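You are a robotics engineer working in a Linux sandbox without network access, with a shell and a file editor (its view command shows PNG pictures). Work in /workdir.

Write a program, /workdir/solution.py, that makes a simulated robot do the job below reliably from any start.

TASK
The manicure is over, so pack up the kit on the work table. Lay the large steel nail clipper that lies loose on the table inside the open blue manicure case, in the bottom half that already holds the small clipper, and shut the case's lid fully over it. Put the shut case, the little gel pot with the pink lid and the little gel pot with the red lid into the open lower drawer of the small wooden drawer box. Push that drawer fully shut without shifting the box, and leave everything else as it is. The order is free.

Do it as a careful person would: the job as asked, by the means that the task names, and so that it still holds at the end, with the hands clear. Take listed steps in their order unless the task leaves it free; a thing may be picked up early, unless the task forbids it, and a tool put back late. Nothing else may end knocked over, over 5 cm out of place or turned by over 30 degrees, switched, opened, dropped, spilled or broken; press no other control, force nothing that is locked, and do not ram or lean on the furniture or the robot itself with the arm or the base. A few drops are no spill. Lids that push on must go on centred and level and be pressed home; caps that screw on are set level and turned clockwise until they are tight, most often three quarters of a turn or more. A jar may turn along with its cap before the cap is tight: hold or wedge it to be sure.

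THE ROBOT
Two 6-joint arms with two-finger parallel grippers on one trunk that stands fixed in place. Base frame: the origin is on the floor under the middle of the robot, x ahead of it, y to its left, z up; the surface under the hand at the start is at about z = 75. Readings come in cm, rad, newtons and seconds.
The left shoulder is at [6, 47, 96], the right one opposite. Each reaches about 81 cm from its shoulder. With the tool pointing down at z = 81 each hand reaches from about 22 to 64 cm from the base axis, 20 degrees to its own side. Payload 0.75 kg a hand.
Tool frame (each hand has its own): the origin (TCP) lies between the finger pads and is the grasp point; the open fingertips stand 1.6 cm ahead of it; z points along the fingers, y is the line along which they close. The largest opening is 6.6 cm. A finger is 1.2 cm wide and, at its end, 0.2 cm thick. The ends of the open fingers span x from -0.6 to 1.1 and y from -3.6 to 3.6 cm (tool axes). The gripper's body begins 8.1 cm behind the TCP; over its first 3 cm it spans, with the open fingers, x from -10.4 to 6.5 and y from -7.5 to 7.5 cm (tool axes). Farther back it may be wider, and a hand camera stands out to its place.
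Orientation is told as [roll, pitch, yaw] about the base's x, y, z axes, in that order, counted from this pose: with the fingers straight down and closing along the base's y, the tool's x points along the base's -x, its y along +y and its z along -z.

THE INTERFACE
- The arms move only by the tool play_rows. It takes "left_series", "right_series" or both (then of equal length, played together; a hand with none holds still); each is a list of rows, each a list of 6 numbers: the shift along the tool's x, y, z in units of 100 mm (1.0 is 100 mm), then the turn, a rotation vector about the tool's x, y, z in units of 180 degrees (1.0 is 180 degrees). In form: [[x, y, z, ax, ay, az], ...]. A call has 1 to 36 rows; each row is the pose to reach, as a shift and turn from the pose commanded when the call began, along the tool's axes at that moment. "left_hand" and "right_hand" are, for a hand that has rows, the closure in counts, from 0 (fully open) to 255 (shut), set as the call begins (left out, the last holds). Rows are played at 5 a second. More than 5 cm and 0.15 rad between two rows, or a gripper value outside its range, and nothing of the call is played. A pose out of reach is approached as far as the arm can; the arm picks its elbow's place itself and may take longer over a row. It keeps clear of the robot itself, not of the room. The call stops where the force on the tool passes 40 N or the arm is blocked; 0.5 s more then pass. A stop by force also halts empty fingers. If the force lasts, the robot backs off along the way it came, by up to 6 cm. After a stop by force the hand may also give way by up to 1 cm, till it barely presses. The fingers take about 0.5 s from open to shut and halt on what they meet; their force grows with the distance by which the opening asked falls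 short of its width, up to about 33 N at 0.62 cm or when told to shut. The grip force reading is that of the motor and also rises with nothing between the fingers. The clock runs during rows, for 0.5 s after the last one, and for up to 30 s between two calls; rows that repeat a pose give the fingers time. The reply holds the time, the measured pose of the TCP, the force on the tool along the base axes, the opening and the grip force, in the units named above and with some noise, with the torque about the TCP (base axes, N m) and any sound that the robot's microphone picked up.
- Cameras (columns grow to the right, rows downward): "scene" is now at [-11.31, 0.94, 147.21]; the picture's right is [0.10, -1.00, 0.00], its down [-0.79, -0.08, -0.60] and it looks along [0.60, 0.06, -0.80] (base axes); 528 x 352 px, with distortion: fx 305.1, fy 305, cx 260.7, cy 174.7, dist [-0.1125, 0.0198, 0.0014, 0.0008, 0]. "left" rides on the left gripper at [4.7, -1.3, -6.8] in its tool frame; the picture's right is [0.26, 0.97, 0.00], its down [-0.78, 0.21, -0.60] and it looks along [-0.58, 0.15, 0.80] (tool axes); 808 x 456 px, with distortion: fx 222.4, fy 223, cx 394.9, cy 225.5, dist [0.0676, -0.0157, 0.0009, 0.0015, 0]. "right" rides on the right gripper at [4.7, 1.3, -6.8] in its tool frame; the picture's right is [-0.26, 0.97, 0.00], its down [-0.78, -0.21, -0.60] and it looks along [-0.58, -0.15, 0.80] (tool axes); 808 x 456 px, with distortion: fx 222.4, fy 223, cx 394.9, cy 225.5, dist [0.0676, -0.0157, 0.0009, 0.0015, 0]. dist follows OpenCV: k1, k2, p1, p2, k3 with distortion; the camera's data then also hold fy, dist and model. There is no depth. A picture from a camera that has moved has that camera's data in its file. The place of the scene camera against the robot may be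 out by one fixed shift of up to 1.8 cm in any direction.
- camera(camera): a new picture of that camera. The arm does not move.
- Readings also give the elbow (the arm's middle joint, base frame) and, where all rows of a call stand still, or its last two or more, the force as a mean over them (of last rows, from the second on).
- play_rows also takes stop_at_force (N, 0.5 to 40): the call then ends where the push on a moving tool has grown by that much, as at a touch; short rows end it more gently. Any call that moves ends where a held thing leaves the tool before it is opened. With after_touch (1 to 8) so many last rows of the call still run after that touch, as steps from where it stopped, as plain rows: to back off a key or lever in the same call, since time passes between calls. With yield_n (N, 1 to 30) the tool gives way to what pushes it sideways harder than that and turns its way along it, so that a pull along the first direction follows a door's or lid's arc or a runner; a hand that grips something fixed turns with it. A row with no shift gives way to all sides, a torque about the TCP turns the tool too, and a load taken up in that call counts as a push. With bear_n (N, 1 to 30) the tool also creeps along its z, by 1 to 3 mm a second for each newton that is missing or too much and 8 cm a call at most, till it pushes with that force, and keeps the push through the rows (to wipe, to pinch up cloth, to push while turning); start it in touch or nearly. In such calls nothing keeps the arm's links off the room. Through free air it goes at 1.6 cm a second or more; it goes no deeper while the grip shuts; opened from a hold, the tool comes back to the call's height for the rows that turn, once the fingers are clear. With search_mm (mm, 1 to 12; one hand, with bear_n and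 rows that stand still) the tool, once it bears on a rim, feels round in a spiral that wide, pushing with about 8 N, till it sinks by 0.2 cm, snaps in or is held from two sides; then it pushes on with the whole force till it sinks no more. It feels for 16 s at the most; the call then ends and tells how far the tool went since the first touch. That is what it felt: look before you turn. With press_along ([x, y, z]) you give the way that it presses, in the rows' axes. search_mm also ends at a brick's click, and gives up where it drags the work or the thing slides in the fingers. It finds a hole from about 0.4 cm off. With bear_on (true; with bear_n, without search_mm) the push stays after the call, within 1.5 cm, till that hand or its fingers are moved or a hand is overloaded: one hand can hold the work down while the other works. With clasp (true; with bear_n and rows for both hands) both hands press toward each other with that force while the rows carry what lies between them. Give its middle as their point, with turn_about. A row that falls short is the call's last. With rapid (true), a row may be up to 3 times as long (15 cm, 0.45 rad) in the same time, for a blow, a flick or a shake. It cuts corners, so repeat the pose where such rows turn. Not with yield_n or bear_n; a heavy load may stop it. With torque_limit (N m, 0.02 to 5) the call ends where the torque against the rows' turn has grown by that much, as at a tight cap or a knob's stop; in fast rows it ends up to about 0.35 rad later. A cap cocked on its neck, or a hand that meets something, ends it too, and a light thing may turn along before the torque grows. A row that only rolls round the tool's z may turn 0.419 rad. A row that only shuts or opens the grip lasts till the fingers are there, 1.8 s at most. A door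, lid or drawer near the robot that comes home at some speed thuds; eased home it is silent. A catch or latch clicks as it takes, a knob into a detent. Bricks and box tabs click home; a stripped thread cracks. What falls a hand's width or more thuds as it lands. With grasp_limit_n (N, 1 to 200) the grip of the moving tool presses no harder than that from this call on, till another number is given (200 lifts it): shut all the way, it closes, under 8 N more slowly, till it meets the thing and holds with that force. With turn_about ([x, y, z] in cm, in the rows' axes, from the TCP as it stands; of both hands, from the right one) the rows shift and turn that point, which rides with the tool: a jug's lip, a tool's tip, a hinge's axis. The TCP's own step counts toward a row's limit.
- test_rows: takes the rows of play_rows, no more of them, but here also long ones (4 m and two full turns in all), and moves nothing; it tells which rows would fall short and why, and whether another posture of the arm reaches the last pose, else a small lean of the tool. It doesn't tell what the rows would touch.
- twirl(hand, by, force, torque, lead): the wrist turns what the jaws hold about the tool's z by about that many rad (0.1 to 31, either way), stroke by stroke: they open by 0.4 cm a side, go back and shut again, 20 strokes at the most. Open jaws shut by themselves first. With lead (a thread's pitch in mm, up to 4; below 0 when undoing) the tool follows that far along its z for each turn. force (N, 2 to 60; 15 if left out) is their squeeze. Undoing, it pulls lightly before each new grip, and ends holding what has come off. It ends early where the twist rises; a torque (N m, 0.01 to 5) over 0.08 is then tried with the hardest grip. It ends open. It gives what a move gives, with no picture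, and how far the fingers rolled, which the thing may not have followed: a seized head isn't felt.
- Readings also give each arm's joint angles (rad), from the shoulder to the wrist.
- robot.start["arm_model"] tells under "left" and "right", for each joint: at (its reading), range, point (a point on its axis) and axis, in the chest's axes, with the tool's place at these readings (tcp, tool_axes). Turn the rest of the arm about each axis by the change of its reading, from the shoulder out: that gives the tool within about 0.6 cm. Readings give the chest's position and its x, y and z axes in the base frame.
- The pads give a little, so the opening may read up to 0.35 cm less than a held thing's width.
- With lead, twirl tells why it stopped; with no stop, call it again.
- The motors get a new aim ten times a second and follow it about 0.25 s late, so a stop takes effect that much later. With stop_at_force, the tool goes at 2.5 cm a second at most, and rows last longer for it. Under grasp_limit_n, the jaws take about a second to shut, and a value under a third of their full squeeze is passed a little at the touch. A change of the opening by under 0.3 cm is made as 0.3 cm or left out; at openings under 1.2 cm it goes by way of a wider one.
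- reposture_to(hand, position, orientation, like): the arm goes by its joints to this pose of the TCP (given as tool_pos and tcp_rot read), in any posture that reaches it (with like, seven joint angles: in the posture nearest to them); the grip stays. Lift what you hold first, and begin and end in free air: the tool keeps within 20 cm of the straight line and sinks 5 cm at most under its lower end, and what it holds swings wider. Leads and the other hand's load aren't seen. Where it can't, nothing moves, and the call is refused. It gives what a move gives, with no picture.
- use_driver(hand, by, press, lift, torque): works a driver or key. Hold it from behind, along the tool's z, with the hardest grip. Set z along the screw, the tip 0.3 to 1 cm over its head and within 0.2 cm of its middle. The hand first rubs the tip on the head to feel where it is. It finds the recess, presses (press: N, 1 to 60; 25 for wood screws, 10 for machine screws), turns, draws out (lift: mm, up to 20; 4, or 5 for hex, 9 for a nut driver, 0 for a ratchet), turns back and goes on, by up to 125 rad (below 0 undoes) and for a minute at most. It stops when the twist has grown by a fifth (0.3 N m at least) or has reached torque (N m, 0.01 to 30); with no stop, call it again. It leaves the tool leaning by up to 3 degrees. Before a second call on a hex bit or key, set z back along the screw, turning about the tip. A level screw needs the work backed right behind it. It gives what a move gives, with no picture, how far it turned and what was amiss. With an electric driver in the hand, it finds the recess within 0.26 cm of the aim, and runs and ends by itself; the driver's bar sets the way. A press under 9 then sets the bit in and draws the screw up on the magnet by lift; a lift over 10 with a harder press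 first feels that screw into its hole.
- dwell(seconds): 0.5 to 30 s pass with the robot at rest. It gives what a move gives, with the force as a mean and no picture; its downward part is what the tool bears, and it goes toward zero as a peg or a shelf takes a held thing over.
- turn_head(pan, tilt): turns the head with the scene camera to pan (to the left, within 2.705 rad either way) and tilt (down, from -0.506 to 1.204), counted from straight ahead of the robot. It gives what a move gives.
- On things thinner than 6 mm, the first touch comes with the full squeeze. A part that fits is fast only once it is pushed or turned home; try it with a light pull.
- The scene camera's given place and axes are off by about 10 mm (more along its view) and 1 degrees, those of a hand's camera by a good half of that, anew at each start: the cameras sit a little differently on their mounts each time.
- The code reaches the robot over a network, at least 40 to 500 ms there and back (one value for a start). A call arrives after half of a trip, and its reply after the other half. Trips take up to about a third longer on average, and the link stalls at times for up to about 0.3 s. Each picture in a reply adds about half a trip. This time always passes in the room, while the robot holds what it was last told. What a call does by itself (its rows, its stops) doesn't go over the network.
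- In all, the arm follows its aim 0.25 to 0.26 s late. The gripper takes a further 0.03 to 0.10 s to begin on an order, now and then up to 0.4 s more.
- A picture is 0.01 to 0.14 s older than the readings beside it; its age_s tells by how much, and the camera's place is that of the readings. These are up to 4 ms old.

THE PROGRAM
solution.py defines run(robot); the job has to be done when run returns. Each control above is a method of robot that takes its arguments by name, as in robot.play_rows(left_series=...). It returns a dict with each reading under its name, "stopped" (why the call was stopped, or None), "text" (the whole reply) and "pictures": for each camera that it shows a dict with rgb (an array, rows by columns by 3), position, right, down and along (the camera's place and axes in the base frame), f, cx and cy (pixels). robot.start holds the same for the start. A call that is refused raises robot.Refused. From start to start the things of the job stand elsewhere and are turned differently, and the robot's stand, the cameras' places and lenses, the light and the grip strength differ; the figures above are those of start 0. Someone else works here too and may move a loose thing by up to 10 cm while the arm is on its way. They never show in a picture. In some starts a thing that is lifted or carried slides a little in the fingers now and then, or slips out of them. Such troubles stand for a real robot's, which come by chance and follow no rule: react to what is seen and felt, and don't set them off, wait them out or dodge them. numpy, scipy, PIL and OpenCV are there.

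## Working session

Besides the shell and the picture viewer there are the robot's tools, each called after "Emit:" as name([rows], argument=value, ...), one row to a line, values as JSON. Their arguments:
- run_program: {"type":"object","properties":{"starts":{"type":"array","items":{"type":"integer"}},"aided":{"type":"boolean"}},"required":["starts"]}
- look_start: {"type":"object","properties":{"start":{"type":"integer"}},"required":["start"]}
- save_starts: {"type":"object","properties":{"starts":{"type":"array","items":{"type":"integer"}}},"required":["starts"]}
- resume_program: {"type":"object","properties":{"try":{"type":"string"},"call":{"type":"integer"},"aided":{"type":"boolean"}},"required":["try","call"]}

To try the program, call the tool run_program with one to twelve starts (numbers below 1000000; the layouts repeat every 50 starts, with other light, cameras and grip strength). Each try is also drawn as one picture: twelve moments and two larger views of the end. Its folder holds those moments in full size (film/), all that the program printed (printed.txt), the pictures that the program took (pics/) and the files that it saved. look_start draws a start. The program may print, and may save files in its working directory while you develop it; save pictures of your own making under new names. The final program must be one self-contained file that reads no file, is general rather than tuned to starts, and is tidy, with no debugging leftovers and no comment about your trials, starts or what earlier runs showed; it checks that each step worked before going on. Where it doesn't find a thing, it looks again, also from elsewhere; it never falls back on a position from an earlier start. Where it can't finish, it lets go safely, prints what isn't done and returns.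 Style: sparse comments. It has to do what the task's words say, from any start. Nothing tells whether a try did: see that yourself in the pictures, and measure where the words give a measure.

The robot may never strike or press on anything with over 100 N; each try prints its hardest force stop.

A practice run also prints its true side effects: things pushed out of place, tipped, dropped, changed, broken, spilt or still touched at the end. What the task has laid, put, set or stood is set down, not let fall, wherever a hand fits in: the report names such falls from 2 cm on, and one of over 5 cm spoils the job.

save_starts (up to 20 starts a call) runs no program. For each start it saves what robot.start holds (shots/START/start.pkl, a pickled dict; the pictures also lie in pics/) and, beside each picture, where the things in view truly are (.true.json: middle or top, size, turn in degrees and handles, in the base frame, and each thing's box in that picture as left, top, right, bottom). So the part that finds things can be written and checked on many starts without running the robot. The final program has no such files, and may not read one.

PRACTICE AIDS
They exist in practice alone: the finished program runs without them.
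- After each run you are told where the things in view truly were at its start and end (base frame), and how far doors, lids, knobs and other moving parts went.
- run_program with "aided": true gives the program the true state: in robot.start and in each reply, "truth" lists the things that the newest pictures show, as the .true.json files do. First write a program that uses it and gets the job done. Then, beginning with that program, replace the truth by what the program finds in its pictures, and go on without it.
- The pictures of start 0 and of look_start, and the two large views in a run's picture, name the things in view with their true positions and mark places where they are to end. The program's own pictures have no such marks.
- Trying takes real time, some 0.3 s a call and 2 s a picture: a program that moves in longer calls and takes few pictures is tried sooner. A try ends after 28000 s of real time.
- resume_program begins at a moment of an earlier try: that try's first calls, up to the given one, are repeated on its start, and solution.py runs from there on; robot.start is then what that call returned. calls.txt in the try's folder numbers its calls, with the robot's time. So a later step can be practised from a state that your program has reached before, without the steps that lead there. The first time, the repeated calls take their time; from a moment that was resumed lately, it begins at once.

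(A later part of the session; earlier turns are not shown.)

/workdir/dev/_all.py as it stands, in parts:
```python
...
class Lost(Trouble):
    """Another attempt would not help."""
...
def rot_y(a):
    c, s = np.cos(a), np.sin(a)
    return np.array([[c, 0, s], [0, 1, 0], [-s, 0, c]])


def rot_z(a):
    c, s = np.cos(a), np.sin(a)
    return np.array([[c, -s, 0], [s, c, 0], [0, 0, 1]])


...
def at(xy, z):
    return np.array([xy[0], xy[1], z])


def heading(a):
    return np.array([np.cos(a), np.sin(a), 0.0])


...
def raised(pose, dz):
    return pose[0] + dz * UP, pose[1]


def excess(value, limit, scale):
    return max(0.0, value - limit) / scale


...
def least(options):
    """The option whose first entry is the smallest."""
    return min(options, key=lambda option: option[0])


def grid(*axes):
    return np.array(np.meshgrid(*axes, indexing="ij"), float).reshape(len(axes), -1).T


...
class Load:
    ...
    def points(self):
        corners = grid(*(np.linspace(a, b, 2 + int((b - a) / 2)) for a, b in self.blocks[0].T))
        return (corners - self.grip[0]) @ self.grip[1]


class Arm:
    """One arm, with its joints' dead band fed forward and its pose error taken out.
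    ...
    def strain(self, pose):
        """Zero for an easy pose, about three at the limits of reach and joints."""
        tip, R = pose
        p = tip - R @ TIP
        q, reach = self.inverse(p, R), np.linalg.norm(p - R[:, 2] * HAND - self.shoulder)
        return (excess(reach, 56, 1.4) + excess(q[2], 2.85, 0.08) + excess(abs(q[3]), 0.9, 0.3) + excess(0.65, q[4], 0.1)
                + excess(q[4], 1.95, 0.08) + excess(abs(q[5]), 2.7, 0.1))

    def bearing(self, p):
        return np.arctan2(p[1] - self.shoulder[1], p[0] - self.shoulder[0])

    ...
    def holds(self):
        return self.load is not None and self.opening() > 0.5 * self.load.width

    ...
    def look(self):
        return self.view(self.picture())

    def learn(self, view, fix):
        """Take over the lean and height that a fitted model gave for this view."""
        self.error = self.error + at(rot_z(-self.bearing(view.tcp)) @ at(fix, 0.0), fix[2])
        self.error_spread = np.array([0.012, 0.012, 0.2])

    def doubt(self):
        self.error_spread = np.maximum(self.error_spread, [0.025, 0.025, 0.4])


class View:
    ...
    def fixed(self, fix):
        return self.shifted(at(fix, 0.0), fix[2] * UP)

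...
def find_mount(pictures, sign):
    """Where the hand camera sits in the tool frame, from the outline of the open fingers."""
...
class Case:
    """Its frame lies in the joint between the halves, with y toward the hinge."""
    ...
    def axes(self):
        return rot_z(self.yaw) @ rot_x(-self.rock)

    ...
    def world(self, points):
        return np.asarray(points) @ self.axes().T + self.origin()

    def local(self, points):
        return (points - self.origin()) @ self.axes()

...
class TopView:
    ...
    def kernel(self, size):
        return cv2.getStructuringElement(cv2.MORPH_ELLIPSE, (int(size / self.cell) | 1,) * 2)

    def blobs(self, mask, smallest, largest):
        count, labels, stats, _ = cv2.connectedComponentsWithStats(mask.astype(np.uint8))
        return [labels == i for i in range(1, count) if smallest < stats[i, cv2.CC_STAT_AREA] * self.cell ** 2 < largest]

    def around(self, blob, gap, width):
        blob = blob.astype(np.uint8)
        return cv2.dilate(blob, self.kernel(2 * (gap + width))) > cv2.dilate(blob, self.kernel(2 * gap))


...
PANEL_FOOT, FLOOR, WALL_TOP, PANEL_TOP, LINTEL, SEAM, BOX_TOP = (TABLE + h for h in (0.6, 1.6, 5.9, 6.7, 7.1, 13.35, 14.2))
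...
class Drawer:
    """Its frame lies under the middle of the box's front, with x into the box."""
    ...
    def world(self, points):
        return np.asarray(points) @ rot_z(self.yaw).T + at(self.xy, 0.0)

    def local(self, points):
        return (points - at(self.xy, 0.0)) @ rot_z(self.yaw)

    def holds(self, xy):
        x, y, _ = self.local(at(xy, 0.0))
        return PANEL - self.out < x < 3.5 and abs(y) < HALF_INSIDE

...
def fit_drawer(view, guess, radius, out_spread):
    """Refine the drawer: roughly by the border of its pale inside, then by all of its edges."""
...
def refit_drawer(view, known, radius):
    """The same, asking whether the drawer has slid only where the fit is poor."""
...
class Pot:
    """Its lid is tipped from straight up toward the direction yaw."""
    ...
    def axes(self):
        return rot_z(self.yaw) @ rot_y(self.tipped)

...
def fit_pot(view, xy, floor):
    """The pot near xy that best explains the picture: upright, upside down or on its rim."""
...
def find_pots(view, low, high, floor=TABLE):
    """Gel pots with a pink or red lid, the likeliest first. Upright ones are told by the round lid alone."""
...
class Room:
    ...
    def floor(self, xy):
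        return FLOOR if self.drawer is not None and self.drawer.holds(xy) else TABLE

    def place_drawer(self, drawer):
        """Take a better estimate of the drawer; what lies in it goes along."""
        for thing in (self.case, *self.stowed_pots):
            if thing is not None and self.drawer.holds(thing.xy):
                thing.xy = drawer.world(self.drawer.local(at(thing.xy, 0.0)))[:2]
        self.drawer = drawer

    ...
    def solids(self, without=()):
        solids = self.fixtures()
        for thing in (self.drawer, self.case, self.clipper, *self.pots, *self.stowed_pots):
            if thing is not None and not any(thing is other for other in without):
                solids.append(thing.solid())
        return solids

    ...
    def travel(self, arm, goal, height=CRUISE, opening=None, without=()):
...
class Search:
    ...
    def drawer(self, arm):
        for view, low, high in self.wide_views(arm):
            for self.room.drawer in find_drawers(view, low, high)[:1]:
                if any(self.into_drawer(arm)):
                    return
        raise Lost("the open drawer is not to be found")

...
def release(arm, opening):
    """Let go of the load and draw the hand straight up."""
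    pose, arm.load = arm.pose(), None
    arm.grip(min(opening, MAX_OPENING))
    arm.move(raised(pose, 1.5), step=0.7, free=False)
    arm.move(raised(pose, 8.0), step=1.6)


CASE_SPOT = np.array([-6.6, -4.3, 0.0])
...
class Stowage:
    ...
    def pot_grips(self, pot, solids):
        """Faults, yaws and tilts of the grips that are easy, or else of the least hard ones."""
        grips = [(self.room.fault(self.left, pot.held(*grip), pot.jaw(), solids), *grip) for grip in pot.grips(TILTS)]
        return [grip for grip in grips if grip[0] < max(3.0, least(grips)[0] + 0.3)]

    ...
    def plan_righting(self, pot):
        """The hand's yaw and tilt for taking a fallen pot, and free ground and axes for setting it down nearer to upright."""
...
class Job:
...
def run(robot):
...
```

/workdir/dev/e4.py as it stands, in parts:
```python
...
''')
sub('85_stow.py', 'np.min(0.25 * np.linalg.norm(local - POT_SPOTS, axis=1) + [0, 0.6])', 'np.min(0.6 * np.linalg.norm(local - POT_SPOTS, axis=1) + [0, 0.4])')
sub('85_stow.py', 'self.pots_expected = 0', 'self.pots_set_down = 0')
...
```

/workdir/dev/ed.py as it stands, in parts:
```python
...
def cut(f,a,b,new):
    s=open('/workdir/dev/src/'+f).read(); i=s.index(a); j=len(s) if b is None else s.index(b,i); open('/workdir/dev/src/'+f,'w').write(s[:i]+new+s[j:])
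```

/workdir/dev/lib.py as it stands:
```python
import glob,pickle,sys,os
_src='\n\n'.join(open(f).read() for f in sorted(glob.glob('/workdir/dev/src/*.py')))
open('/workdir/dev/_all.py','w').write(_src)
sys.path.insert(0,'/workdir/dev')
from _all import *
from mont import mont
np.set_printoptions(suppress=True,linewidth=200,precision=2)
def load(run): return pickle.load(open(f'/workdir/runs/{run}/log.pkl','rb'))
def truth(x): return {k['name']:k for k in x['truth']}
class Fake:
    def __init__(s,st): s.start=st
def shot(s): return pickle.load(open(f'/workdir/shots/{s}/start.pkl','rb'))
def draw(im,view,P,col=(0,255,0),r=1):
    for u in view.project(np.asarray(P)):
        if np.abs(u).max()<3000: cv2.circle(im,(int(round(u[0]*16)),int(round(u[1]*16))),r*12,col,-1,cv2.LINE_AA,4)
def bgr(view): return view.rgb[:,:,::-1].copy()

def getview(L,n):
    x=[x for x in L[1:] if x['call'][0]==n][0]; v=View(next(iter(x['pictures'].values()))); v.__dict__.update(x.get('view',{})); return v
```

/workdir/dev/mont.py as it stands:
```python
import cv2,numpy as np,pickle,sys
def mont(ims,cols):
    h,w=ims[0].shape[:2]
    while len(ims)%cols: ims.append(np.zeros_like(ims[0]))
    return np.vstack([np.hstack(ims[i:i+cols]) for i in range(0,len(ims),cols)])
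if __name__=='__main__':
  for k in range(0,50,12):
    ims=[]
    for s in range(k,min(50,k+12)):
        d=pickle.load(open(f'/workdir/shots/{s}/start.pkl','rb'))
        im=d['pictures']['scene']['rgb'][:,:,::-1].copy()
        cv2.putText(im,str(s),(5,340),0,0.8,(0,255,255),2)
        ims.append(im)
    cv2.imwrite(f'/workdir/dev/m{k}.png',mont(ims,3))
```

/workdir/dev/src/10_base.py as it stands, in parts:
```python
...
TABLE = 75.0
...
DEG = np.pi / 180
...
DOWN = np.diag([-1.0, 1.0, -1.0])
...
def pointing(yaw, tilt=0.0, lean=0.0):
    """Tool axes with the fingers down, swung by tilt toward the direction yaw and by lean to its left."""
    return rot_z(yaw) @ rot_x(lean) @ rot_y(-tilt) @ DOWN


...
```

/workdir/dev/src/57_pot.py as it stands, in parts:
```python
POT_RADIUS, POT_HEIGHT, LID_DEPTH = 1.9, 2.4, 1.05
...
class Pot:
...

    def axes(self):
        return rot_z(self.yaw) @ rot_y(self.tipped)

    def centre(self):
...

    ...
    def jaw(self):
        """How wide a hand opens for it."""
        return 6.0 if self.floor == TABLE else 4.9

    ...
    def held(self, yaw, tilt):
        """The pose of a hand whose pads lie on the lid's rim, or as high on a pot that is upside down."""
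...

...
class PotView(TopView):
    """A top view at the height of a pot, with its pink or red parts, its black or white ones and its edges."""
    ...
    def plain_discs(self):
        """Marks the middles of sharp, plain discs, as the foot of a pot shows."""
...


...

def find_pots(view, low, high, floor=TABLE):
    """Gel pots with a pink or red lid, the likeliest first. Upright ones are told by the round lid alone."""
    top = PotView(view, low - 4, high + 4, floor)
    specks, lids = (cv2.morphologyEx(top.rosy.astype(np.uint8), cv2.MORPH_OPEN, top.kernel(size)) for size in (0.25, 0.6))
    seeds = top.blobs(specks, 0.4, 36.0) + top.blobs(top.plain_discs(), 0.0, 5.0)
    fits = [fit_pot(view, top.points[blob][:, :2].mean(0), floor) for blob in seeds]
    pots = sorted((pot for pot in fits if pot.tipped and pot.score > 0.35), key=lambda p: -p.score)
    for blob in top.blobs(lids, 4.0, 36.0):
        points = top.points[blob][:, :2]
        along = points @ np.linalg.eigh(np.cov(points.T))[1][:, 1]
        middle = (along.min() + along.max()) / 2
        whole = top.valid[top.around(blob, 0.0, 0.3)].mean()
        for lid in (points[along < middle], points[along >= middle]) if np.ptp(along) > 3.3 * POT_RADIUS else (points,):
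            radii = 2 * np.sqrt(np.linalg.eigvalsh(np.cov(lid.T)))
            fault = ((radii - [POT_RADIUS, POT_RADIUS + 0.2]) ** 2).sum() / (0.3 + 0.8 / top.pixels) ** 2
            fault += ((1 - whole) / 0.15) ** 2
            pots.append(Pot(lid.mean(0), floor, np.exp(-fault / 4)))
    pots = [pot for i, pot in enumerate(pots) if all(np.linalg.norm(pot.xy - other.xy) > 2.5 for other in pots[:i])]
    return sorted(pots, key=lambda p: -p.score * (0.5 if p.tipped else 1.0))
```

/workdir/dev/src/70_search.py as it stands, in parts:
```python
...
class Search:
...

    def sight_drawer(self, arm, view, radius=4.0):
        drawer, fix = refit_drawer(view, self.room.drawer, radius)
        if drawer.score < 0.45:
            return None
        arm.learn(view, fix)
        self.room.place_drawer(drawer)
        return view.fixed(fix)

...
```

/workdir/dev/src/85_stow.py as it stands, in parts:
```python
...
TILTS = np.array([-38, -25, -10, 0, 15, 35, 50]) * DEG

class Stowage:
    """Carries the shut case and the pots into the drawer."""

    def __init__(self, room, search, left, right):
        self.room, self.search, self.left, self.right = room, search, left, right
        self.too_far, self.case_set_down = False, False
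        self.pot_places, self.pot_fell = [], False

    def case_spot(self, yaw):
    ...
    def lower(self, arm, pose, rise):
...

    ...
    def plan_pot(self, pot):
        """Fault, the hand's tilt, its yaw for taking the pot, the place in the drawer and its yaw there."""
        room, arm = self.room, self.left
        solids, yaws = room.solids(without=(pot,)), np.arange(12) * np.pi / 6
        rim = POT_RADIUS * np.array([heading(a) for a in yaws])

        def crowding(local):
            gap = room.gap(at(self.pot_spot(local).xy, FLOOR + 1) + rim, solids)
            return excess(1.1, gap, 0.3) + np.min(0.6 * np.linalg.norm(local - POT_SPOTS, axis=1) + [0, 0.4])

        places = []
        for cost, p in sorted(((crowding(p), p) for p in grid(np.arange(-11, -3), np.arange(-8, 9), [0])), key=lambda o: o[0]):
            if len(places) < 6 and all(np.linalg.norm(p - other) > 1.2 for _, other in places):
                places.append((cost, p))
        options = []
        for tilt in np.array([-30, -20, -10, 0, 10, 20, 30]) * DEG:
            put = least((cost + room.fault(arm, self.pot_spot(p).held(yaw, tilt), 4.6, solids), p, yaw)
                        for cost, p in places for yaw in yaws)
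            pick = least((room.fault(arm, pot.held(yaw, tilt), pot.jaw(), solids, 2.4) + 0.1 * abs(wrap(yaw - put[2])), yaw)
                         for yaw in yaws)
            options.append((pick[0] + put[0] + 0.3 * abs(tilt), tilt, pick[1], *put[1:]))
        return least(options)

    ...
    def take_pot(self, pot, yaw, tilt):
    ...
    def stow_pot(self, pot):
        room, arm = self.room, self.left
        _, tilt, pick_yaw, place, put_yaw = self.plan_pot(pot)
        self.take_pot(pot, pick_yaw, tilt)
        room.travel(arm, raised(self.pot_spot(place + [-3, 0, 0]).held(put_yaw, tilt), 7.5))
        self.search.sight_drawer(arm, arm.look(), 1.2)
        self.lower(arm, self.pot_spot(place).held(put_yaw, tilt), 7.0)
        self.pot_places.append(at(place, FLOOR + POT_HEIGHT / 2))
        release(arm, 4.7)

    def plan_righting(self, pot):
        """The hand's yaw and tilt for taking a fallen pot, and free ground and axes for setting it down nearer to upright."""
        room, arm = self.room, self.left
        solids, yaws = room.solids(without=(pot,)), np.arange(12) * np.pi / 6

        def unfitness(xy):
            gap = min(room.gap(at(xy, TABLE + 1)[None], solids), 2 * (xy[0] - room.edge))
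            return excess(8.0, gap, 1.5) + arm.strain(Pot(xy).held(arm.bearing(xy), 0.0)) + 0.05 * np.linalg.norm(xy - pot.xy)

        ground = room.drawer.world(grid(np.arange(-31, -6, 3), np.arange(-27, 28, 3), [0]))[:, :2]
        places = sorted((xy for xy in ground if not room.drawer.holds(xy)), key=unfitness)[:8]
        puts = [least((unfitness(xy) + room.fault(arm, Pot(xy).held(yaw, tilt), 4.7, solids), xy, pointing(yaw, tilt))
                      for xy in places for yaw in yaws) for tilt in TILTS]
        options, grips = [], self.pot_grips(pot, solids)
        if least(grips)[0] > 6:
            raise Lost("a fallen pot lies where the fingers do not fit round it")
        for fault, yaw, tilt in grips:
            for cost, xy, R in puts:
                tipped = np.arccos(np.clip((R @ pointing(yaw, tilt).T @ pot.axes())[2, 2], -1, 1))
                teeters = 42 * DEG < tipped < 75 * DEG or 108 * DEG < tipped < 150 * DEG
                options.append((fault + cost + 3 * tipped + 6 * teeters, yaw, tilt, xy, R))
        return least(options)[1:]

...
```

View /workdir/dev/a.png

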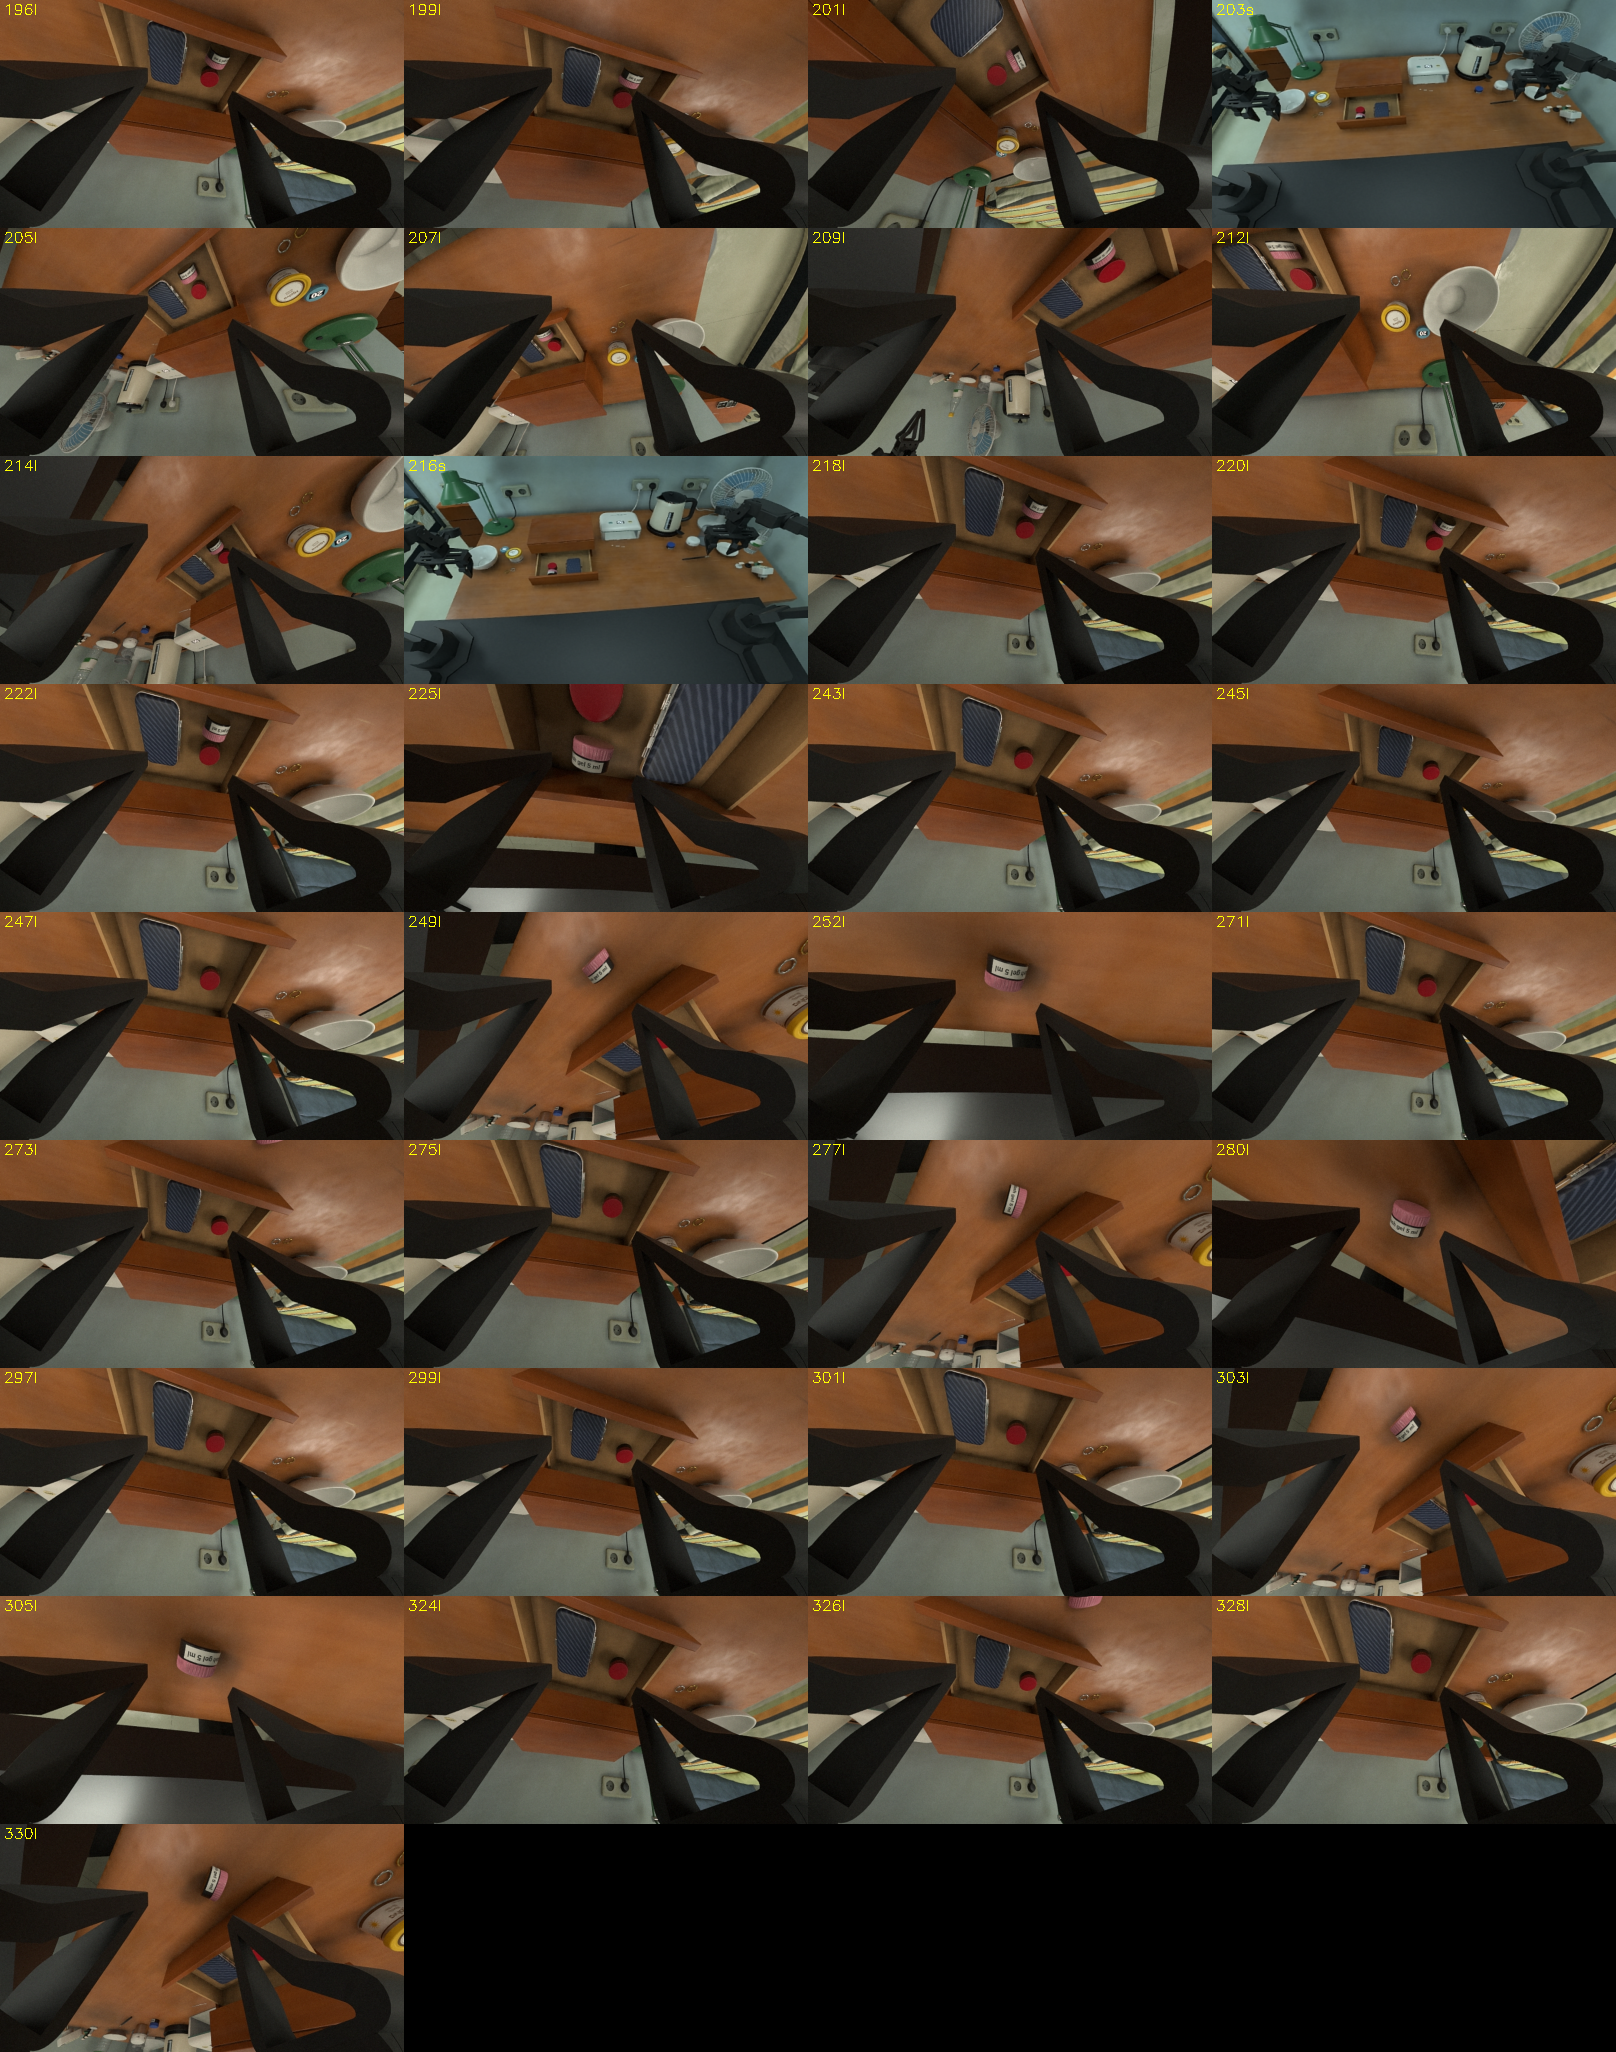

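```bash
cd /workdir/dev; cat > t51.py <<'E'
from lib import *
L=load('038_start70047'); f=Fake(L[0])
job=Job(f); room=job.room; room.drawer=Drawer(np.array([51.2,10.1]),3.9*DEG); room.edge=float([l for l in open('/workdir/runs/038_start70047/out.txt') if 'table_edge' in l][0].split()[-1]); print(room.edge)
room.case=Case(room.drawer.world(CASE_SPOT)[:2],room.drawer.yaw,0,0,FLOOR); room.stowed_pots=[Pot(room.drawer.world([-5,5,0])[:2],FLOOR)]
S=job.stowage
for xy in ([28.8,17.2],[30,25]):
  for yaw in np.arange(0,360,30):
    pot=Pot(np.array(xy),TABLE,1,np.pi/2,yaw*DEG); room.pots=[pot]
    y,t,p,R=S.plan_righting(pot)
    lid=(R@pointing(y,t).T@pot.axes())[:,2]
    print(xy,yaw,'pick yaw',round(y/DEG),'tilt',round(t/DEG),'put',p,Rotation.from_matrix(R@DOWN).as_euler('xyz')/DEG,'left tipped',round(np.arccos(lid[2])/DEG), [(round(g[0],1),round(g[1]/DEG),round(g[2]/DEG)) for g in S.pot_grips(pot,room.solids(without=(pot,)))])
E
python3 t51.py; grep -n "def pointing" -A6 src/10_base.py; grep -n "STAND\|def steep\|def excess" -A2 src/10_base.py
```

```text
21.0
[28.8, 17.2] 0 pick yaw 0 tilt -10 put [29.05 11.6 ] [  0. -50.  90.] left tipped 30 [(np.float64(1.4), 0, -25), (0.0, 0, -10), (0.0, 0, 0), (np.float64(1.2), 0, 15), (0.0, 180, 0)]
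[28.8, 17.2] 30 pick yaw 30 tilt -10 put [29.05 11.6 ] [  0. -50.  90.] left tipped 30 [(np.float64(2.6), 30, -25), (np.float64(0.2), 30, -10), (0.0, 30, 0), (0.0, 30, 15), (np.float64(2.1), 30, 35), (0.0, 210, 0)]
[28.8, 17.2] 60 pick yaw 240 tilt 0 put [28.64 17.58] [ 0. 10.  0.] left tipped 80 [(np.float64(1.6), 60, -10), (np.float64(0.3), 60, 0), (0.0, 60, 15), (np.float64(1.3), 60, 35), (np.float64(2.9), 240, -38), (np.float64(1.1), 240, -25), (0.0, 240, -10), (0.0, 240, 0), (np.float64(1.4), 240, 15)]
[28.8, 17.2] 90 pick yaw 90 tilt 0 put [28.64 17.58] [  0. -15.  30.] left tipped 75 [(np.float64(1.6), 90, -10), (0.0, 90, 0), (0.0, 90, 15), (np.float64(1.1), 90, 35), (np.float64(2.5), 90, 50), (np.float64(1.5), 270, -38), (0.0, 270, -25), (0.0, 270, -10), (0.0, 270, 0), (np.float64(2.2), 270, 15)]
[28.8, 17.2] 120 pick yaw 300 tilt 0 put [28.64 17.58] [ 0. 10.  0.] left tipped 80 [(np.float64(2.7), 300, -25), (np.float64(0.3), 300, -10), (0.0, 300, 0)]
[28.8, 17.2] 150 pick yaw 330 tilt -10 put [28.64 17.58] [  0.  25. -90.] left tipped 75 [(np.float64(0.3), 150, 0), (np.float64(0.2), 330, -10), (0.0, 330, 0)]
[28.8, 17.2] 180 pick yaw 180 tilt 0 put [28.64 17.58] [  0. -15.  30.] left tipped 75 [(0.0, 180, 0), (np.float64(1.6), 180, 15), (0.0, 360, -10), (0.0, 360, 0), (np.float64(1.9), 360, 15)]
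[28.8, 17.2] 210 pick yaw 390 tilt 15 put [28.64 17.58] [  0.  38. -90.] left tipped 37 [(0.0, 210, 0), (np.float64(0.6), 210, 15), (np.float64(3.0), 390, -25), (0.0, 390, -10), (0.0, 390, 0), (0.0, 390, 15)]
[28.8, 17.2] 240 pick yaw 420 tilt 15 put [28.64 17.58] [  0.  38. -90.] left tipped 37 [(np.float64(2.4), 240, -25), (0.0, 240, -10), (0.0, 240, 0), (np.float64(0.3), 240, 15), (np.float64(1.8), 420, -25), (np.float64(0.4), 420, -10), (0.0, 420, 0), (0.0, 420, 15), (np.float64(2.9), 420, 35)]
[28.8, 17.2] 270 pick yaw 270 tilt -25 put [28.64 17.58] [  0. -35.  90.] left tipped 30 [(np.float64(1.3), 270, -38), (0.0, 270, -25), (0.0, 270, -10), (0.0, 270, 0), (np.float64(2.0), 270, 15), (np.float64(1.4), 450, -10), (0.0, 450, 0), (0.0, 450, 15), (np.float64(1.0), 450, 35), (np.float64(2.2), 450, 50)]
[28.8, 17.2] 300 pick yaw 300 tilt 0 put [28.64 17.58] [  0. -15.  30.] left tipped 75 [(np.float64(1.2), 300, -10), (np.float64(0.3), 300, 0)]
[28.8, 17.2] 330 pick yaw 330 tilt 0 put [28.64 17.58] [  0. -15.  30.] left tipped 75 [(np.float64(0.8), 330, -10), (0.0, 330, 0), (np.float64(0.5), 510, 0)]
[30, 25] 0 pick yaw 180 tilt 15 put [36.6  33.16] [   0.   38. -120.] left tipped 37 [(np.float64(1.5), 0, -25), (0.0, 0, -10), (np.float64(0.4), 0, 0), (np.float64(2.9), 0, 15), (np.float64(0.5), 180, 0), (np.float64(0.2), 180, 15), (np.float64(3.0), 180, 35)]
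[30, 25] 30 pick yaw 210 tilt 50 put [36.6  33.16] [   0.   38. -120.] left tipped 2 [(np.float64(2.0), 30, 0), (np.float64(0.9), 30, 15), (np.float64(0.4), 30, 35), (np.float64(0.7), 210, 0), (np.float64(1.9), 210, 15), (np.float64(2.6), 210, 50)]
[30, 25] 60 pick yaw 240 tilt 50 put [36.6  33.16] [   0.   38. -120.] left tipped 2 [(np.float64(0.1), 60, -38), (np.float64(0.7), 60, -25), (np.float64(0.9), 60, -10), (np.float64(0.6), 60, 0), (np.float64(0.3), 60, 15), (np.float64(0.0), 60, 35), (np.float64(2.4), 60, 50), (np.float64(1.0), 240, -38), (np.float64(0.2), 240, -25), (np.float64(0.7), 240, -10), (np.float64(0.6), 240, 0), (np.float64(0.5), 240, 15), (np.float64(0.5), 240, 35), (np.float64(0.4), 240, 50)]
[30, 25] 90 pick yaw 90 tilt -38 put [28.23 23.57] [   0.  -50. -120.] left tipped 2 [(np.float64(2.5), 90, -38), (np.float64(2.1), 90, -10), (np.float64(0.7), 90, 0), (np.float64(1.6), 90, 15), (np.float64(2.9), 90, 35), (np.float64(2.7), 270, -38), (np.float64(1.9), 270, -25), (np.float64(1.5), 270, -10), (np.float64(1.7), 270, 0), (np.float64(2.4), 270, 15)]
[30, 25] 120 pick yaw 300 tilt -10 put [28.43 20.58] [  0.  25. -90.] left tipped 75 [(np.float64(2.0), 120, 0), (np.float64(0.2), 300, -10), (np.float64(0.6), 300, 0)]
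[30, 25] 150 pick yaw 330 tilt -10 put [28.43 20.58] [  0.  25. -90.] left tipped 75 [(0.0, 330, -10), (np.float64(0.6), 330, 0)]
[30, 25] 180 pick yaw 360 tilt -10 put [28.43 20.58] [  0.  25. -90.] left tipped 75 [(np.float64(0.7), 180, 0), (np.float64(0.3), 180, 15), (np.float64(1.1), 180, 35), (np.float64(1.2), 360, -25), (0.0, 360, -10), (np.float64(0.6), 360, 0)]
[30, 25] 210 pick yaw 390 tilt 15 put [36.6  33.16] [   0.   38. -120.] left tipped 37 [(np.float64(0.6), 210, 0), (np.float64(0.2), 210, 15), (np.float64(0.8), 390, -10), (np.float64(0.6), 390, 0), (np.float64(0.8), 390, 15), (np.float64(2.6), 390, 35)]
[30, 25] 240 pick yaw 420 tilt 35 put [36.6  33.16] [   0.   38. -120.] left tipped 17 [(np.float64(1.8), 240, -38), (np.float64(0.3), 240, -25), (np.float64(0.1), 240, -10), (np.float64(1.3), 240, 0), (np.float64(0.9), 240, 15), (np.float64(0.1), 240, 35), (np.float64(1.3), 240, 50), (np.float64(1.0), 420, -38), (np.float64(0.1), 420, -25), (np.float64(0.8), 420, -10), (np.float64(1.1), 420, 0), (np.float64(0.4), 420, 15), (np.float64(0.6), 420, 35)]
[30, 25] 270 pick yaw 270 tilt -25 put [28.23 23.57] [   0.  -50. -120.] left tipped 15 [(np.float64(2.6), 270, -38), (np.float64(1.8), 270, -25), (np.float64(1.4), 270, -10), (np.float64(1.7), 270, 0), (np.float64(3.0), 450, -38), (np.float64(2.7), 450, -10), (np.float64(1.9), 450, 0), (np.float64(1.5), 450, 15), (np.float64(2.7), 450, 35)]
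[30, 25] 300 pick yaw 300 tilt -10 put [28.23 23.57] [   0.  -50. -120.] left tipped 30 [(np.float64(0.4), 300, -10), (np.float64(0.3), 300, 0), (np.float64(1.9), 480, 0)]
[30, 25] 330 pick yaw 330 tilt -10 put [28.23 23.57] [   0.  -50. -120.] left tipped 30 [(0.0, 330, -10), (np.float64(0.3), 330, 0)]
78:def pointing(yaw, tilt=0.0, lean=0.0):
79-    """Tool axes with the fingers down, swung by tilt toward the direction yaw and by lean to its left."""
80-    return rot_z(yaw) @ rot_x(lean) @ rot_y(-tilt) @ DOWN
81-
82-
83-def raised(pose, dz):
84-    return pose[0] + dz * UP, pose[1]
24:STAND = np.array([[[-50, -75, 70], [18.6, 75, 83.5]], [[-4, 38, 70], [15, 56, 97]], [[-4, -56, 70], [15, -38, 97]]])
25-
26-
--
87:def excess(value, limit, scale):
88-    return max(0.0, value - limit) / scale
89-
--
91:def steep(fault):
92-    return fault + max(0.0, fault - 2.0) ** 2
93-
```

```bash
cd /workdir/dev; cat ed.py; cat > p1.py <<'E'
from ed import *
cut('85_stow.py','    def plan_righting(self, pot):','NEVER','') if 0 else None
s=open('src/85_stow.py').read()
i=s.index('    def plan_righting(self, pot):')
s=s[:i]+'''    def free_ground(self, pot, solids):
        """The best places on the table for turning a pot, each with its unfitness."""
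        room, arm = self.room, self.left

        def unfitness(xy):
            gap = min(room.gap(at(xy, TABLE + 1)[None], solids), 2 * (xy[0] - room.edge))
            return excess(8.0, gap, 1.5) + arm.strain(Pot(xy).held(arm.bearing(xy), 0.0)) + 0.03 * np.linalg.norm(xy - pot.xy)

        ground = room.drawer.world(grid(np.arange(-31, -6, 3), np.arange(-27, 28, 3), [0]))[:, :2]
        return spread_out(((unfitness(xy), xy) for xy in ground if not room.drawer.holds(xy)), 10, 4.0)

    def plan_righting(self, pot):
        """The hand's yaw and tilt for taking a fallen pot, its axes for setting it down, and the pot as it is then let go.

        One that cannot be stood up at once is laid on its rim so that the next attempt can do it.
        """
        room, arm = self.room, self.left
        solids = room.solids(without=(pot,))
        if least(self.pot_grips(pot, solids))[0] > 6:
            raise Lost("a fallen pot lies where the fingers do not fit round it")
        ground = self.free_ground(pot, solids)
        puts = [[(unfitness + room.fault(arm, Pot(xy).held(yaw, tilt), 4.7, solids), xy, pointing(yaw, tilt))
                 for unfitness, xy in ground for yaw in np.arange(12) * np.pi / 6] for tilt in TILTS]
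        easiest = [least(group) for group in puts]

        def ways(pot, puts):
            for fault, yaw, tilt in self.pot_grips(pot, solids):
                lid = pointing(yaw, tilt).T @ pot.axes()[:, 2]
                yield from ((fault + cost, yaw, tilt, R, Pot.with_lid(xy, R @ lid)) for cost, xy, R in puts)

        def standing(pot):
            return least((cost + 3 * way[-1].tipped + 30 * (way[-1].tipped > 42 * DEG), *way) for cost, *way in ways(pot, easiest))

        @lru_cache(None)
        def afterwards(x, y, twelfths):
            return 2.0 + standing(Pot(np.array([x, y]), TABLE, 0.0, np.pi / 2, twelfths * np.pi / 6))[0]

        lying = [(cost + afterwards(*left.xy, round(left.yaw * 6 / np.pi) % 12), *way, left)
                 for cost, *way, left in ways(pot, sum(puts, [])) if cost < 12 and abs(left.tipped - np.pi / 2) < 19 * DEG]
        return least([standing(pot), *lying])[1:]

    def right_pot(self, pot):
        room, arm = self.room, self.left
        yaw, tilt, R, left = self.plan_righting(pot)
        self.take_pot(pot, yaw, tilt)
        tip, axes = arm.load.grip
        pose = left.centre() + R @ (tip @ axes), R
        room.travel(arm, raised(pose, 3.0), height=TABLE + 4.0)
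        self.lower(arm, pose, 2.5)
        room.pots.insert(0, Pot(left.xy))
        release(arm, 4.7)
'''
s=s.replace('''        places = []
        for cost, p in sorted(((crowding(p), p) for p in grid(np.arange(-11, -3), np.arange(-8, 9), [0])), key=lambda o: o[0]):
            if len(places) < 6 and all(np.linalg.norm(p - other) > 1.2 for _, other in places):
                places.append((cost, p))
''','''        places = spread_out(((crowding(p), p) for p in grid(np.arange(-11, -3), np.arange(-8, 9), [0])), 6, 1.2)
''')
s=s.replace('''        self.search.sight_drawer(arm, arm.look(), 1.2)
''','''        self.search.glimpse_drawer(arm)
''')
s=s.replace('''class Stowage:''','''def spread_out(options, count, spacing):
    """The cheapest of these costs and places that do not lie close to a cheaper one."""
    chosen = []
    for cost, place in sorted(options, key=lambda option: option[0]):
        if len(chosen) < count and all(np.linalg.norm(place - other) > spacing for _, other in chosen):
            chosen.append((cost, place))
    return chosen


class Stowage:''')
open('src/85_stow.py','w').write(s)
s=open('src/57_pot.py').read()
s=s.replace('''    def axes(self):
        return rot_z(self.yaw) @ rot_y(self.tipped)
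''','''    @classmethod
    def with_lid(cls, xy, lid):
        return cls(xy, TABLE, 0.0, np.arccos(min(max(lid[2], -1), 1)), np.arctan2(lid[1], lid[0]))

    def axes(self):
        return rot_z(self.yaw) @ rot_y(self.tipped)
''')
open('src/57_pot.py','w').write(s)
s=open('src/70_search.py').read()
s=s.replace('''    def sight_drawer(self, arm, view, radius=4.0):
        drawer, fix = refit_drawer(view, self.room.drawer, radius)
''','''    def glimpse_drawer(self, arm):
        """A hand with a load sees too little of the drawer to tell a slide, and only a good fit counts."""
        view = arm.look()
        drawer, fix = fit_drawer(view, self.room.drawer, 1.2, 0.15)
        if drawer.score > 0.55:
            arm.learn(view, fix)
            self.room.place_drawer(drawer)

    def sight_drawer(self, arm, view):
        drawer, fix = refit_drawer(view, self.room.drawer, 4.0)
''')
open('src/70_search.py','w').write(s)
E
python3 p1.py; grep -n "sight_drawer" src/*.py
cat > t51.py <<'E'
from lib import *
import time
from multiprocessing import Pool
def one(run):
    L=load(run); f=Fake(L[0]); T=truth(L[0]); box=T['small drawer box']; yaw=(box['yaw']+90)*DEG
    job=Job(f); room=job.room; room.drawer=Drawer(np.array(box['centre'][:2])-9.5*heading(yaw)[:2],yaw); room.edge=float([l for l in open(f'/workdir/runs/{run}/out.txt') if 'table_edge' in l][0].split()[-1])
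    room.case=Case(room.drawer.world(CASE_SPOT)[:2],room.drawer.yaw,0,0,FLOOR); room.stowed_pots=[Pot(room.drawer.world([-5,5,0])[:2],FLOOR)]
    S=job.stowage; rng=np.random.default_rng(int(run.split('start')[1])); res=[]; tm=0
    for k in range(6):
        for _ in range(100):
            xy=room.drawer.world([rng.uniform(-28,-6),rng.uniform(-6,28),0])[:2]
            fl=room.floor(xy); room.pots=[]
            if xy[0]>room.edge+2 and room.gap(at(xy,fl+1)[None],room.solids())>2.2: break
        pot=Pot(xy,fl,1,np.pi/2 if k else np.pi,rng.uniform(0,6.3)); seq=[]
        for step in range(5):
            room.pots=[pot]; t=time.time()
            try: y,tl,R,left=S.plan_righting(pot)
            except Lost: seq.append('lost'); break
            tm=max(tm,time.time()-t)
            so=room.solids(without=(pot,))
            seq.append((int(left.tipped/DEG),round(float(room.fault(job.left,pot.held(y,tl),pot.jaw(),so)),1),round(float(room.fault(job.left,(Pot(left.xy).held(0,0)[0],R),4.7,so)),1)))
            if left.tipped<57*DEG: break
            pot=Pot(left.xy+rng.normal(0,.5,2),TABLE,1,np.pi/2 if left.tipped<122*DEG else np.pi,left.yaw+rng.normal(0,.15))
        res.append(seq)
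    return run,round(tm,1),res
if __name__=='__main__':
    runs=[d.split('/')[-1] for p in sys.argv[1:] for d in sorted(glob.glob(f'/workdir/runs/{p}*'))]
    for r in Pool(2).map(one,runs): print(r[0],r[1],*r[2])
E
time python3 t51.py 038 028 | sed 's/, /,/g'
```

```text
def sub(f,a,b,n=1):
    s=open('/workdir/dev/src/'+f).read(); assert s.count(a)>=1,(f,a); open('/workdir/dev/src/'+f,'w').write(s.replace(a,b,n))
def cut(f,a,b,new):
    s=open('/workdir/dev/src/'+f).read(); i=s.index(a); j=len(s) if b is None else s.index(b,i); open('/workdir/dev/src/'+f,'w').write(s[:i]+new+s[j:])
src/70_search.py:132:    def sight_drawer(self, arm, view):
src/70_search.py:147:            view = self.sight_drawer(arm, arm.look())multiprocessing.pool.RemoteTraceback: 
"""
Traceback (most recent call last):
  File "/workdir/dev/t51.py", line 5, in one
    L=load(run); f=Fake(L[0]); T=truth(L[0]); box=T['small drawer box']; yaw=(box['yaw']+90)*DEG
                                                  ~^^^^^^^^^^^^^^^^^^^^
KeyError: 'small drawer box'
"""

The above exception was the direct cause of the following exception:

Traceback (most recent call last):
  File "/workdir/dev/t51.py", line 28, in <module>
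    for r in Pool(2).map(one,runs): print(r[0],r[1],*r[2])
             ~~~~~~~~~~~^^^^^^^^^^
KeyError: 'small drawer box'

real	0m9.909s
user	0m9.928s
sys	0m0.204s
```

```bash
cd /workdir/dev; cat > t52.py <<'E'
from lib import *
import json
d='/workdir/runs/037_start70047/pics/'
def pic(n):
    p=json.load(open(d+n+'.json')); p['rgb']=cv2.imread(d+n+'.png')[:,:,::-1].copy(); return p
L=load('038_start70047')
arm=Arm(Fake(L[0]),'left')
arm.mount,q=find_mount([pic('003_left')],-1)
known=Drawer(np.array([50.9,9.8]),4*DEG)
v=arm.view(pic('175_left')); dr,fix=refit_drawer(v,known,4.0); arm.learn(v,fix); known=dr
for n in (196,199,201,218,220,222):
    arm.doubt(); v=arm.view(pic(f'{n}_left')); dr,fix=refit_drawer(v,known,4.0); arm.learn(v,fix); known=dr; v=v.fixed(fix)
    print(n,dr.xy,round(dr.out,2),round(dr.score,2),[(dr.local(p.centre())[:2],round(p.tipped/DEG),round(p.yaw/DEG),round(float(p.score),2)) for p in find_pots(v,dr.xy-16,dr.xy+[4,16],FLOOR)])
    p=fit_pot(v,dr.world([-10.5,4,0])[:2],FLOOR); print('    fit',dr.local(p.centre())[:2],round(p.tipped/DEG),round(p.yaw/DEG),round(float(p.score),2))
E
python3 t52.py
```

```text
196 [50.6  9.8] 14.71 0.68 [(array([-5.92,  5.22]), 0, 0, 0.99), (array([-10.65,   5.03]), 90, 4, 0.89)]
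    fit [-10.65   5.06] 90 4 0.89
199 [50.59  9.98] 14.72 0.62 [(array([-5.91,  5.13]), 0, 0, 0.7), (array([-9.55,  4.93]), 0, 0, 0.09)]
    fit [-10.65   4.98] 90 0 0.63
201 [50.97  9.53] 14.61 0.64 [(array([-5.99,  5.22]), 0, 0, 0.96), (array([-9.96,  4.91]), 0, 0, 0.07)]
    fit [-10.73   4.98] 90 0 0.85
218 [50.49  9.7 ] 14.61 0.68 [(array([-5.88,  5.22]), 0, 0, 0.99), (array([-10.62,   4.98]), 90, 0, 0.81)]
    fit [-10.65   4.98] 90 0 0.8
220 [50.27  9.87] 14.64 0.64 [(array([-5.89,  5.23]), 0, 0, 0.99), (array([-10.62,   4.91]), 90, 0, 0.86)]
    fit [-10.58   4.97] 90 0 0.86
222 [50.68  9.81] 14.65 0.72 [(array([-5.87,  5.19]), 0, 0, 0.98), (array([-9.38,  4.95]), 0, 0, 0.09)]
    fit [-10.65   4.98] 90 0 0.75
```

```bash
cd /workdir/dev; cat > p2.py <<'E'
from ed import *
cut('57_pot.py','def find_pots(',None,'''def halves(points, limit):
    """A patch's points, in two parts if it is longer than limit."""
    along = points @ np.linalg.eigh(np.cov(points.T))[1][:, 1]
    first = along < (along.min() + along.max()) / 2
    return (points[first], points[~first]) if np.ptp(along) > limit else (points,)


def find_pots(view, low, high, floor=TABLE):
    """Gel pots with a pink or red lid, the likeliest first. Upright ones are told by the round lid alone."""
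    top = PotView(view, low - 4, high + 4, floor)
    specks, lids = (cv2.morphologyEx(top.rosy.astype(np.uint8), cv2.MORPH_OPEN, top.kernel(size)) for size in (0.25, 0.6))
    seeds = [part for blob in top.blobs(specks, 0.4, 36.0) for part in halves(top.points[blob][:, :2], 2.7 * POT_RADIUS)]
    seeds += [top.points[blob][:, :2] for blob in top.blobs(top.plain_discs(), 0.0, 5.0)]
    fits = [fit_pot(view, seed.mean(0), floor) for seed in seeds]
    pots = sorted((pot for pot in fits if pot.tipped and pot.score > 0.35), key=lambda p: -p.score)
    for blob in top.blobs(lids, 4.0, 36.0):
        whole = top.valid[top.around(blob, 0.0, 0.3)].mean()
        for lid in halves(top.points[blob][:, :2], 3.3 * POT_RADIUS):
            radii = 2 * np.sqrt(np.linalg.eigvalsh(np.cov(lid.T)))
            fault = ((radii - [POT_RADIUS, POT_RADIUS + 0.2]) ** 2).sum() / (0.3 + 0.8 / top.pixels) ** 2
            fault += ((1 - whole) / 0.15) ** 2
            pots.append(Pot(lid.mean(0), floor, np.exp(-fault / 4)))
    pots = [pot for i, pot in enumerate(pots) if all(np.linalg.norm(pot.xy - other.xy) > 2.5 for other in pots[:i])]
    return sorted(pots, key=lambda p: -p.score * (0.5 if p.tipped else 1.0))
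''')
E
python3 p2.py; python3 t52.py | grep -v fit; sed -i "s/T=truth(L\[0\]); box/T={k:v for x in L[::-1] if 'truth' in x for k,v in truth(x).items()}; box/" t51.py; time python3 t51.py 038 028 | sed 's/, /,/g'
```

```text
196 [50.6  9.8] 14.71 0.68 [(array([-5.92,  5.22]), 0, 0, 0.99), (array([-10.65,   5.03]), 90, 4, 0.89)]
199 [50.59  9.98] 14.72 0.62 [(array([-5.91,  5.13]), 0, 0, 0.7), (array([-9.55,  4.93]), 0, 0, 0.09)]
201 [50.97  9.53] 14.61 0.64 [(array([-5.99,  5.22]), 0, 0, 0.96), (array([-9.96,  4.91]), 0, 0, 0.07)]
218 [50.49  9.7 ] 14.61 0.68 [(array([-5.88,  5.22]), 0, 0, 0.99), (array([-10.62,   4.98]), 90, 0, 0.81)]
220 [50.27  9.87] 14.64 0.64 [(array([-5.89,  5.23]), 0, 0, 0.99), (array([-10.62,   4.91]), 90, 0, 0.86)]
222 [50.68  9.81] 14.65 0.72 [(array([-5.87,  5.19]), 0, 0, 0.98), (array([-9.38,  4.95]), 0, 0, 0.09)]
038_start70047 1.1 [(107,0.1,0.9),(17,1.8,0.8)] [(80,2.5,0.0),(1,0.3,0.8)] [(30,0.2,0.5)] [(100,0.0,0.0),(17,0.2,0.8)] [(2,1.4,0.5)] [(17,0.2,0.8)]
028_start103 1.2 [(105,0.0,0.2),(17,0.0,0.2)] [(1,0.0,0.0)] [(1,6.0,0.0)] [(2,1.9,0.3)] [(30,0.2,0.6)] [(74,3.4,0.0),(30,0.0,0.3)]
028_start109 1.1 [(107,0.0,0.1),(17,0.2,1.1)] [(30,0.0,3.2)] [(17,0.3,1.1)] [(40,0.6,3.2)] [(37,2.9,1.1)] [(90,1.1,0.1),(16,0.4,1.1)]
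028_start113 1.1 [(107,0.0,0.1),(17,0.0,0.8)] [(40,0.8,1.0)] [(36,1.6,0.8)] [(40,0.9,1.0)] [(105,1.5,0.0),(16,0.0,0.8)] [(30,5.0,1.0)]
028_start115 1.1 [(107,0.0,0.0),(17,0.3,1.1)] [(36,0.4,1.1)] [(17,2.0,1.1)] [(29,0.2,0.8)] [(29,0.3,0.6)] [(36,0.7,1.1)]
028_start120 1.0 [(107,0.0,0.6),(36,0.0,1.1)] [(103,0.1,0.0),(36,0.0,1.1)] [(90,4.8,0.0),(29,0.3,0.5)] [(105,0.0,0.0),(17,0.2,1.1)] [(100,0.8,0.0),(29,0.0,0.5)] [(100,0.5,0.1),(14,0.4,0.0)]
028_start122 1.0 [(107,0.0,0.1),(1,0.7,0.8)] [(90,3.4,0.0),(1,0.4,0.8)] [(37,0.0,0.8)] [(29,5.5,0.5)] [(105,0.7,0.0),(37,0.0,0.8)] [(105,2.4,0.0),(30,0.0,0.0)]
028_start124 1.1 [(107,1.8,0.1),(1,0.1,0.2)] [(90,0.2,0.0),(1,0.0,0.0)] [(30,0.9,0.0)] [(1,0.2,0.0)] [(29,3.9,0.0)] [(90,2.0,0.0),(1,0.0,0.0)]
028_start125 1.2 [(107,0.0,0.3),(1,0.0,0.0)] [(1,0.0,0.0)] [(37,2.3,0.0)] [(1,0.2,0.0)] [(29,0.0,0.0)] [(40,5.2,0.0)]
028_start131 1.1 [(105,2.7,1.2),(14,0.0,0.0)] [(30,0.1,0.0)] [(80,0.0,0.0),(2,0.1,0.1)] [(90,0.0,0.0),(1,0.0,0.0)] [(14,1.9,0.0)] [(105,4.9,0.0),(1,0.0,0.0)]
028_start132 1.1 [(107,0.0,0.6),(17,0.8,1.1)] [(30,0.0,0.8)] [(29,0.9,0.6)] [(90,0.0,0.0),(17,0.5,1.1)] [(37,2.2,1.1)] [(80,1.3,0.0),(16,1.1,1.1)]
028_start134 1.1 [(107,0.0,0.1),(1,0.7,1.1)] [(36,0.0,1.1)] [(90,2.0,0.0),(30,0.3,0.0)] [(14,0.6,0.0)] [(100,0.0,0.0),(30,0.8,0.0)] [(29,0.0,0.8)]
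028_start141 1.0 [(107,0.6,0.1),(1,0.4,1.1)] [(29,1.5,0.0)] [(80,1.8,0.0),(36,0.0,1.1)] [(29,1.8,0.0)] [(17,0.0,1.1)] [(36,1.7,1.1)]
real	1m1.218s
user	1m54.370s
sys	0m0.321s
```

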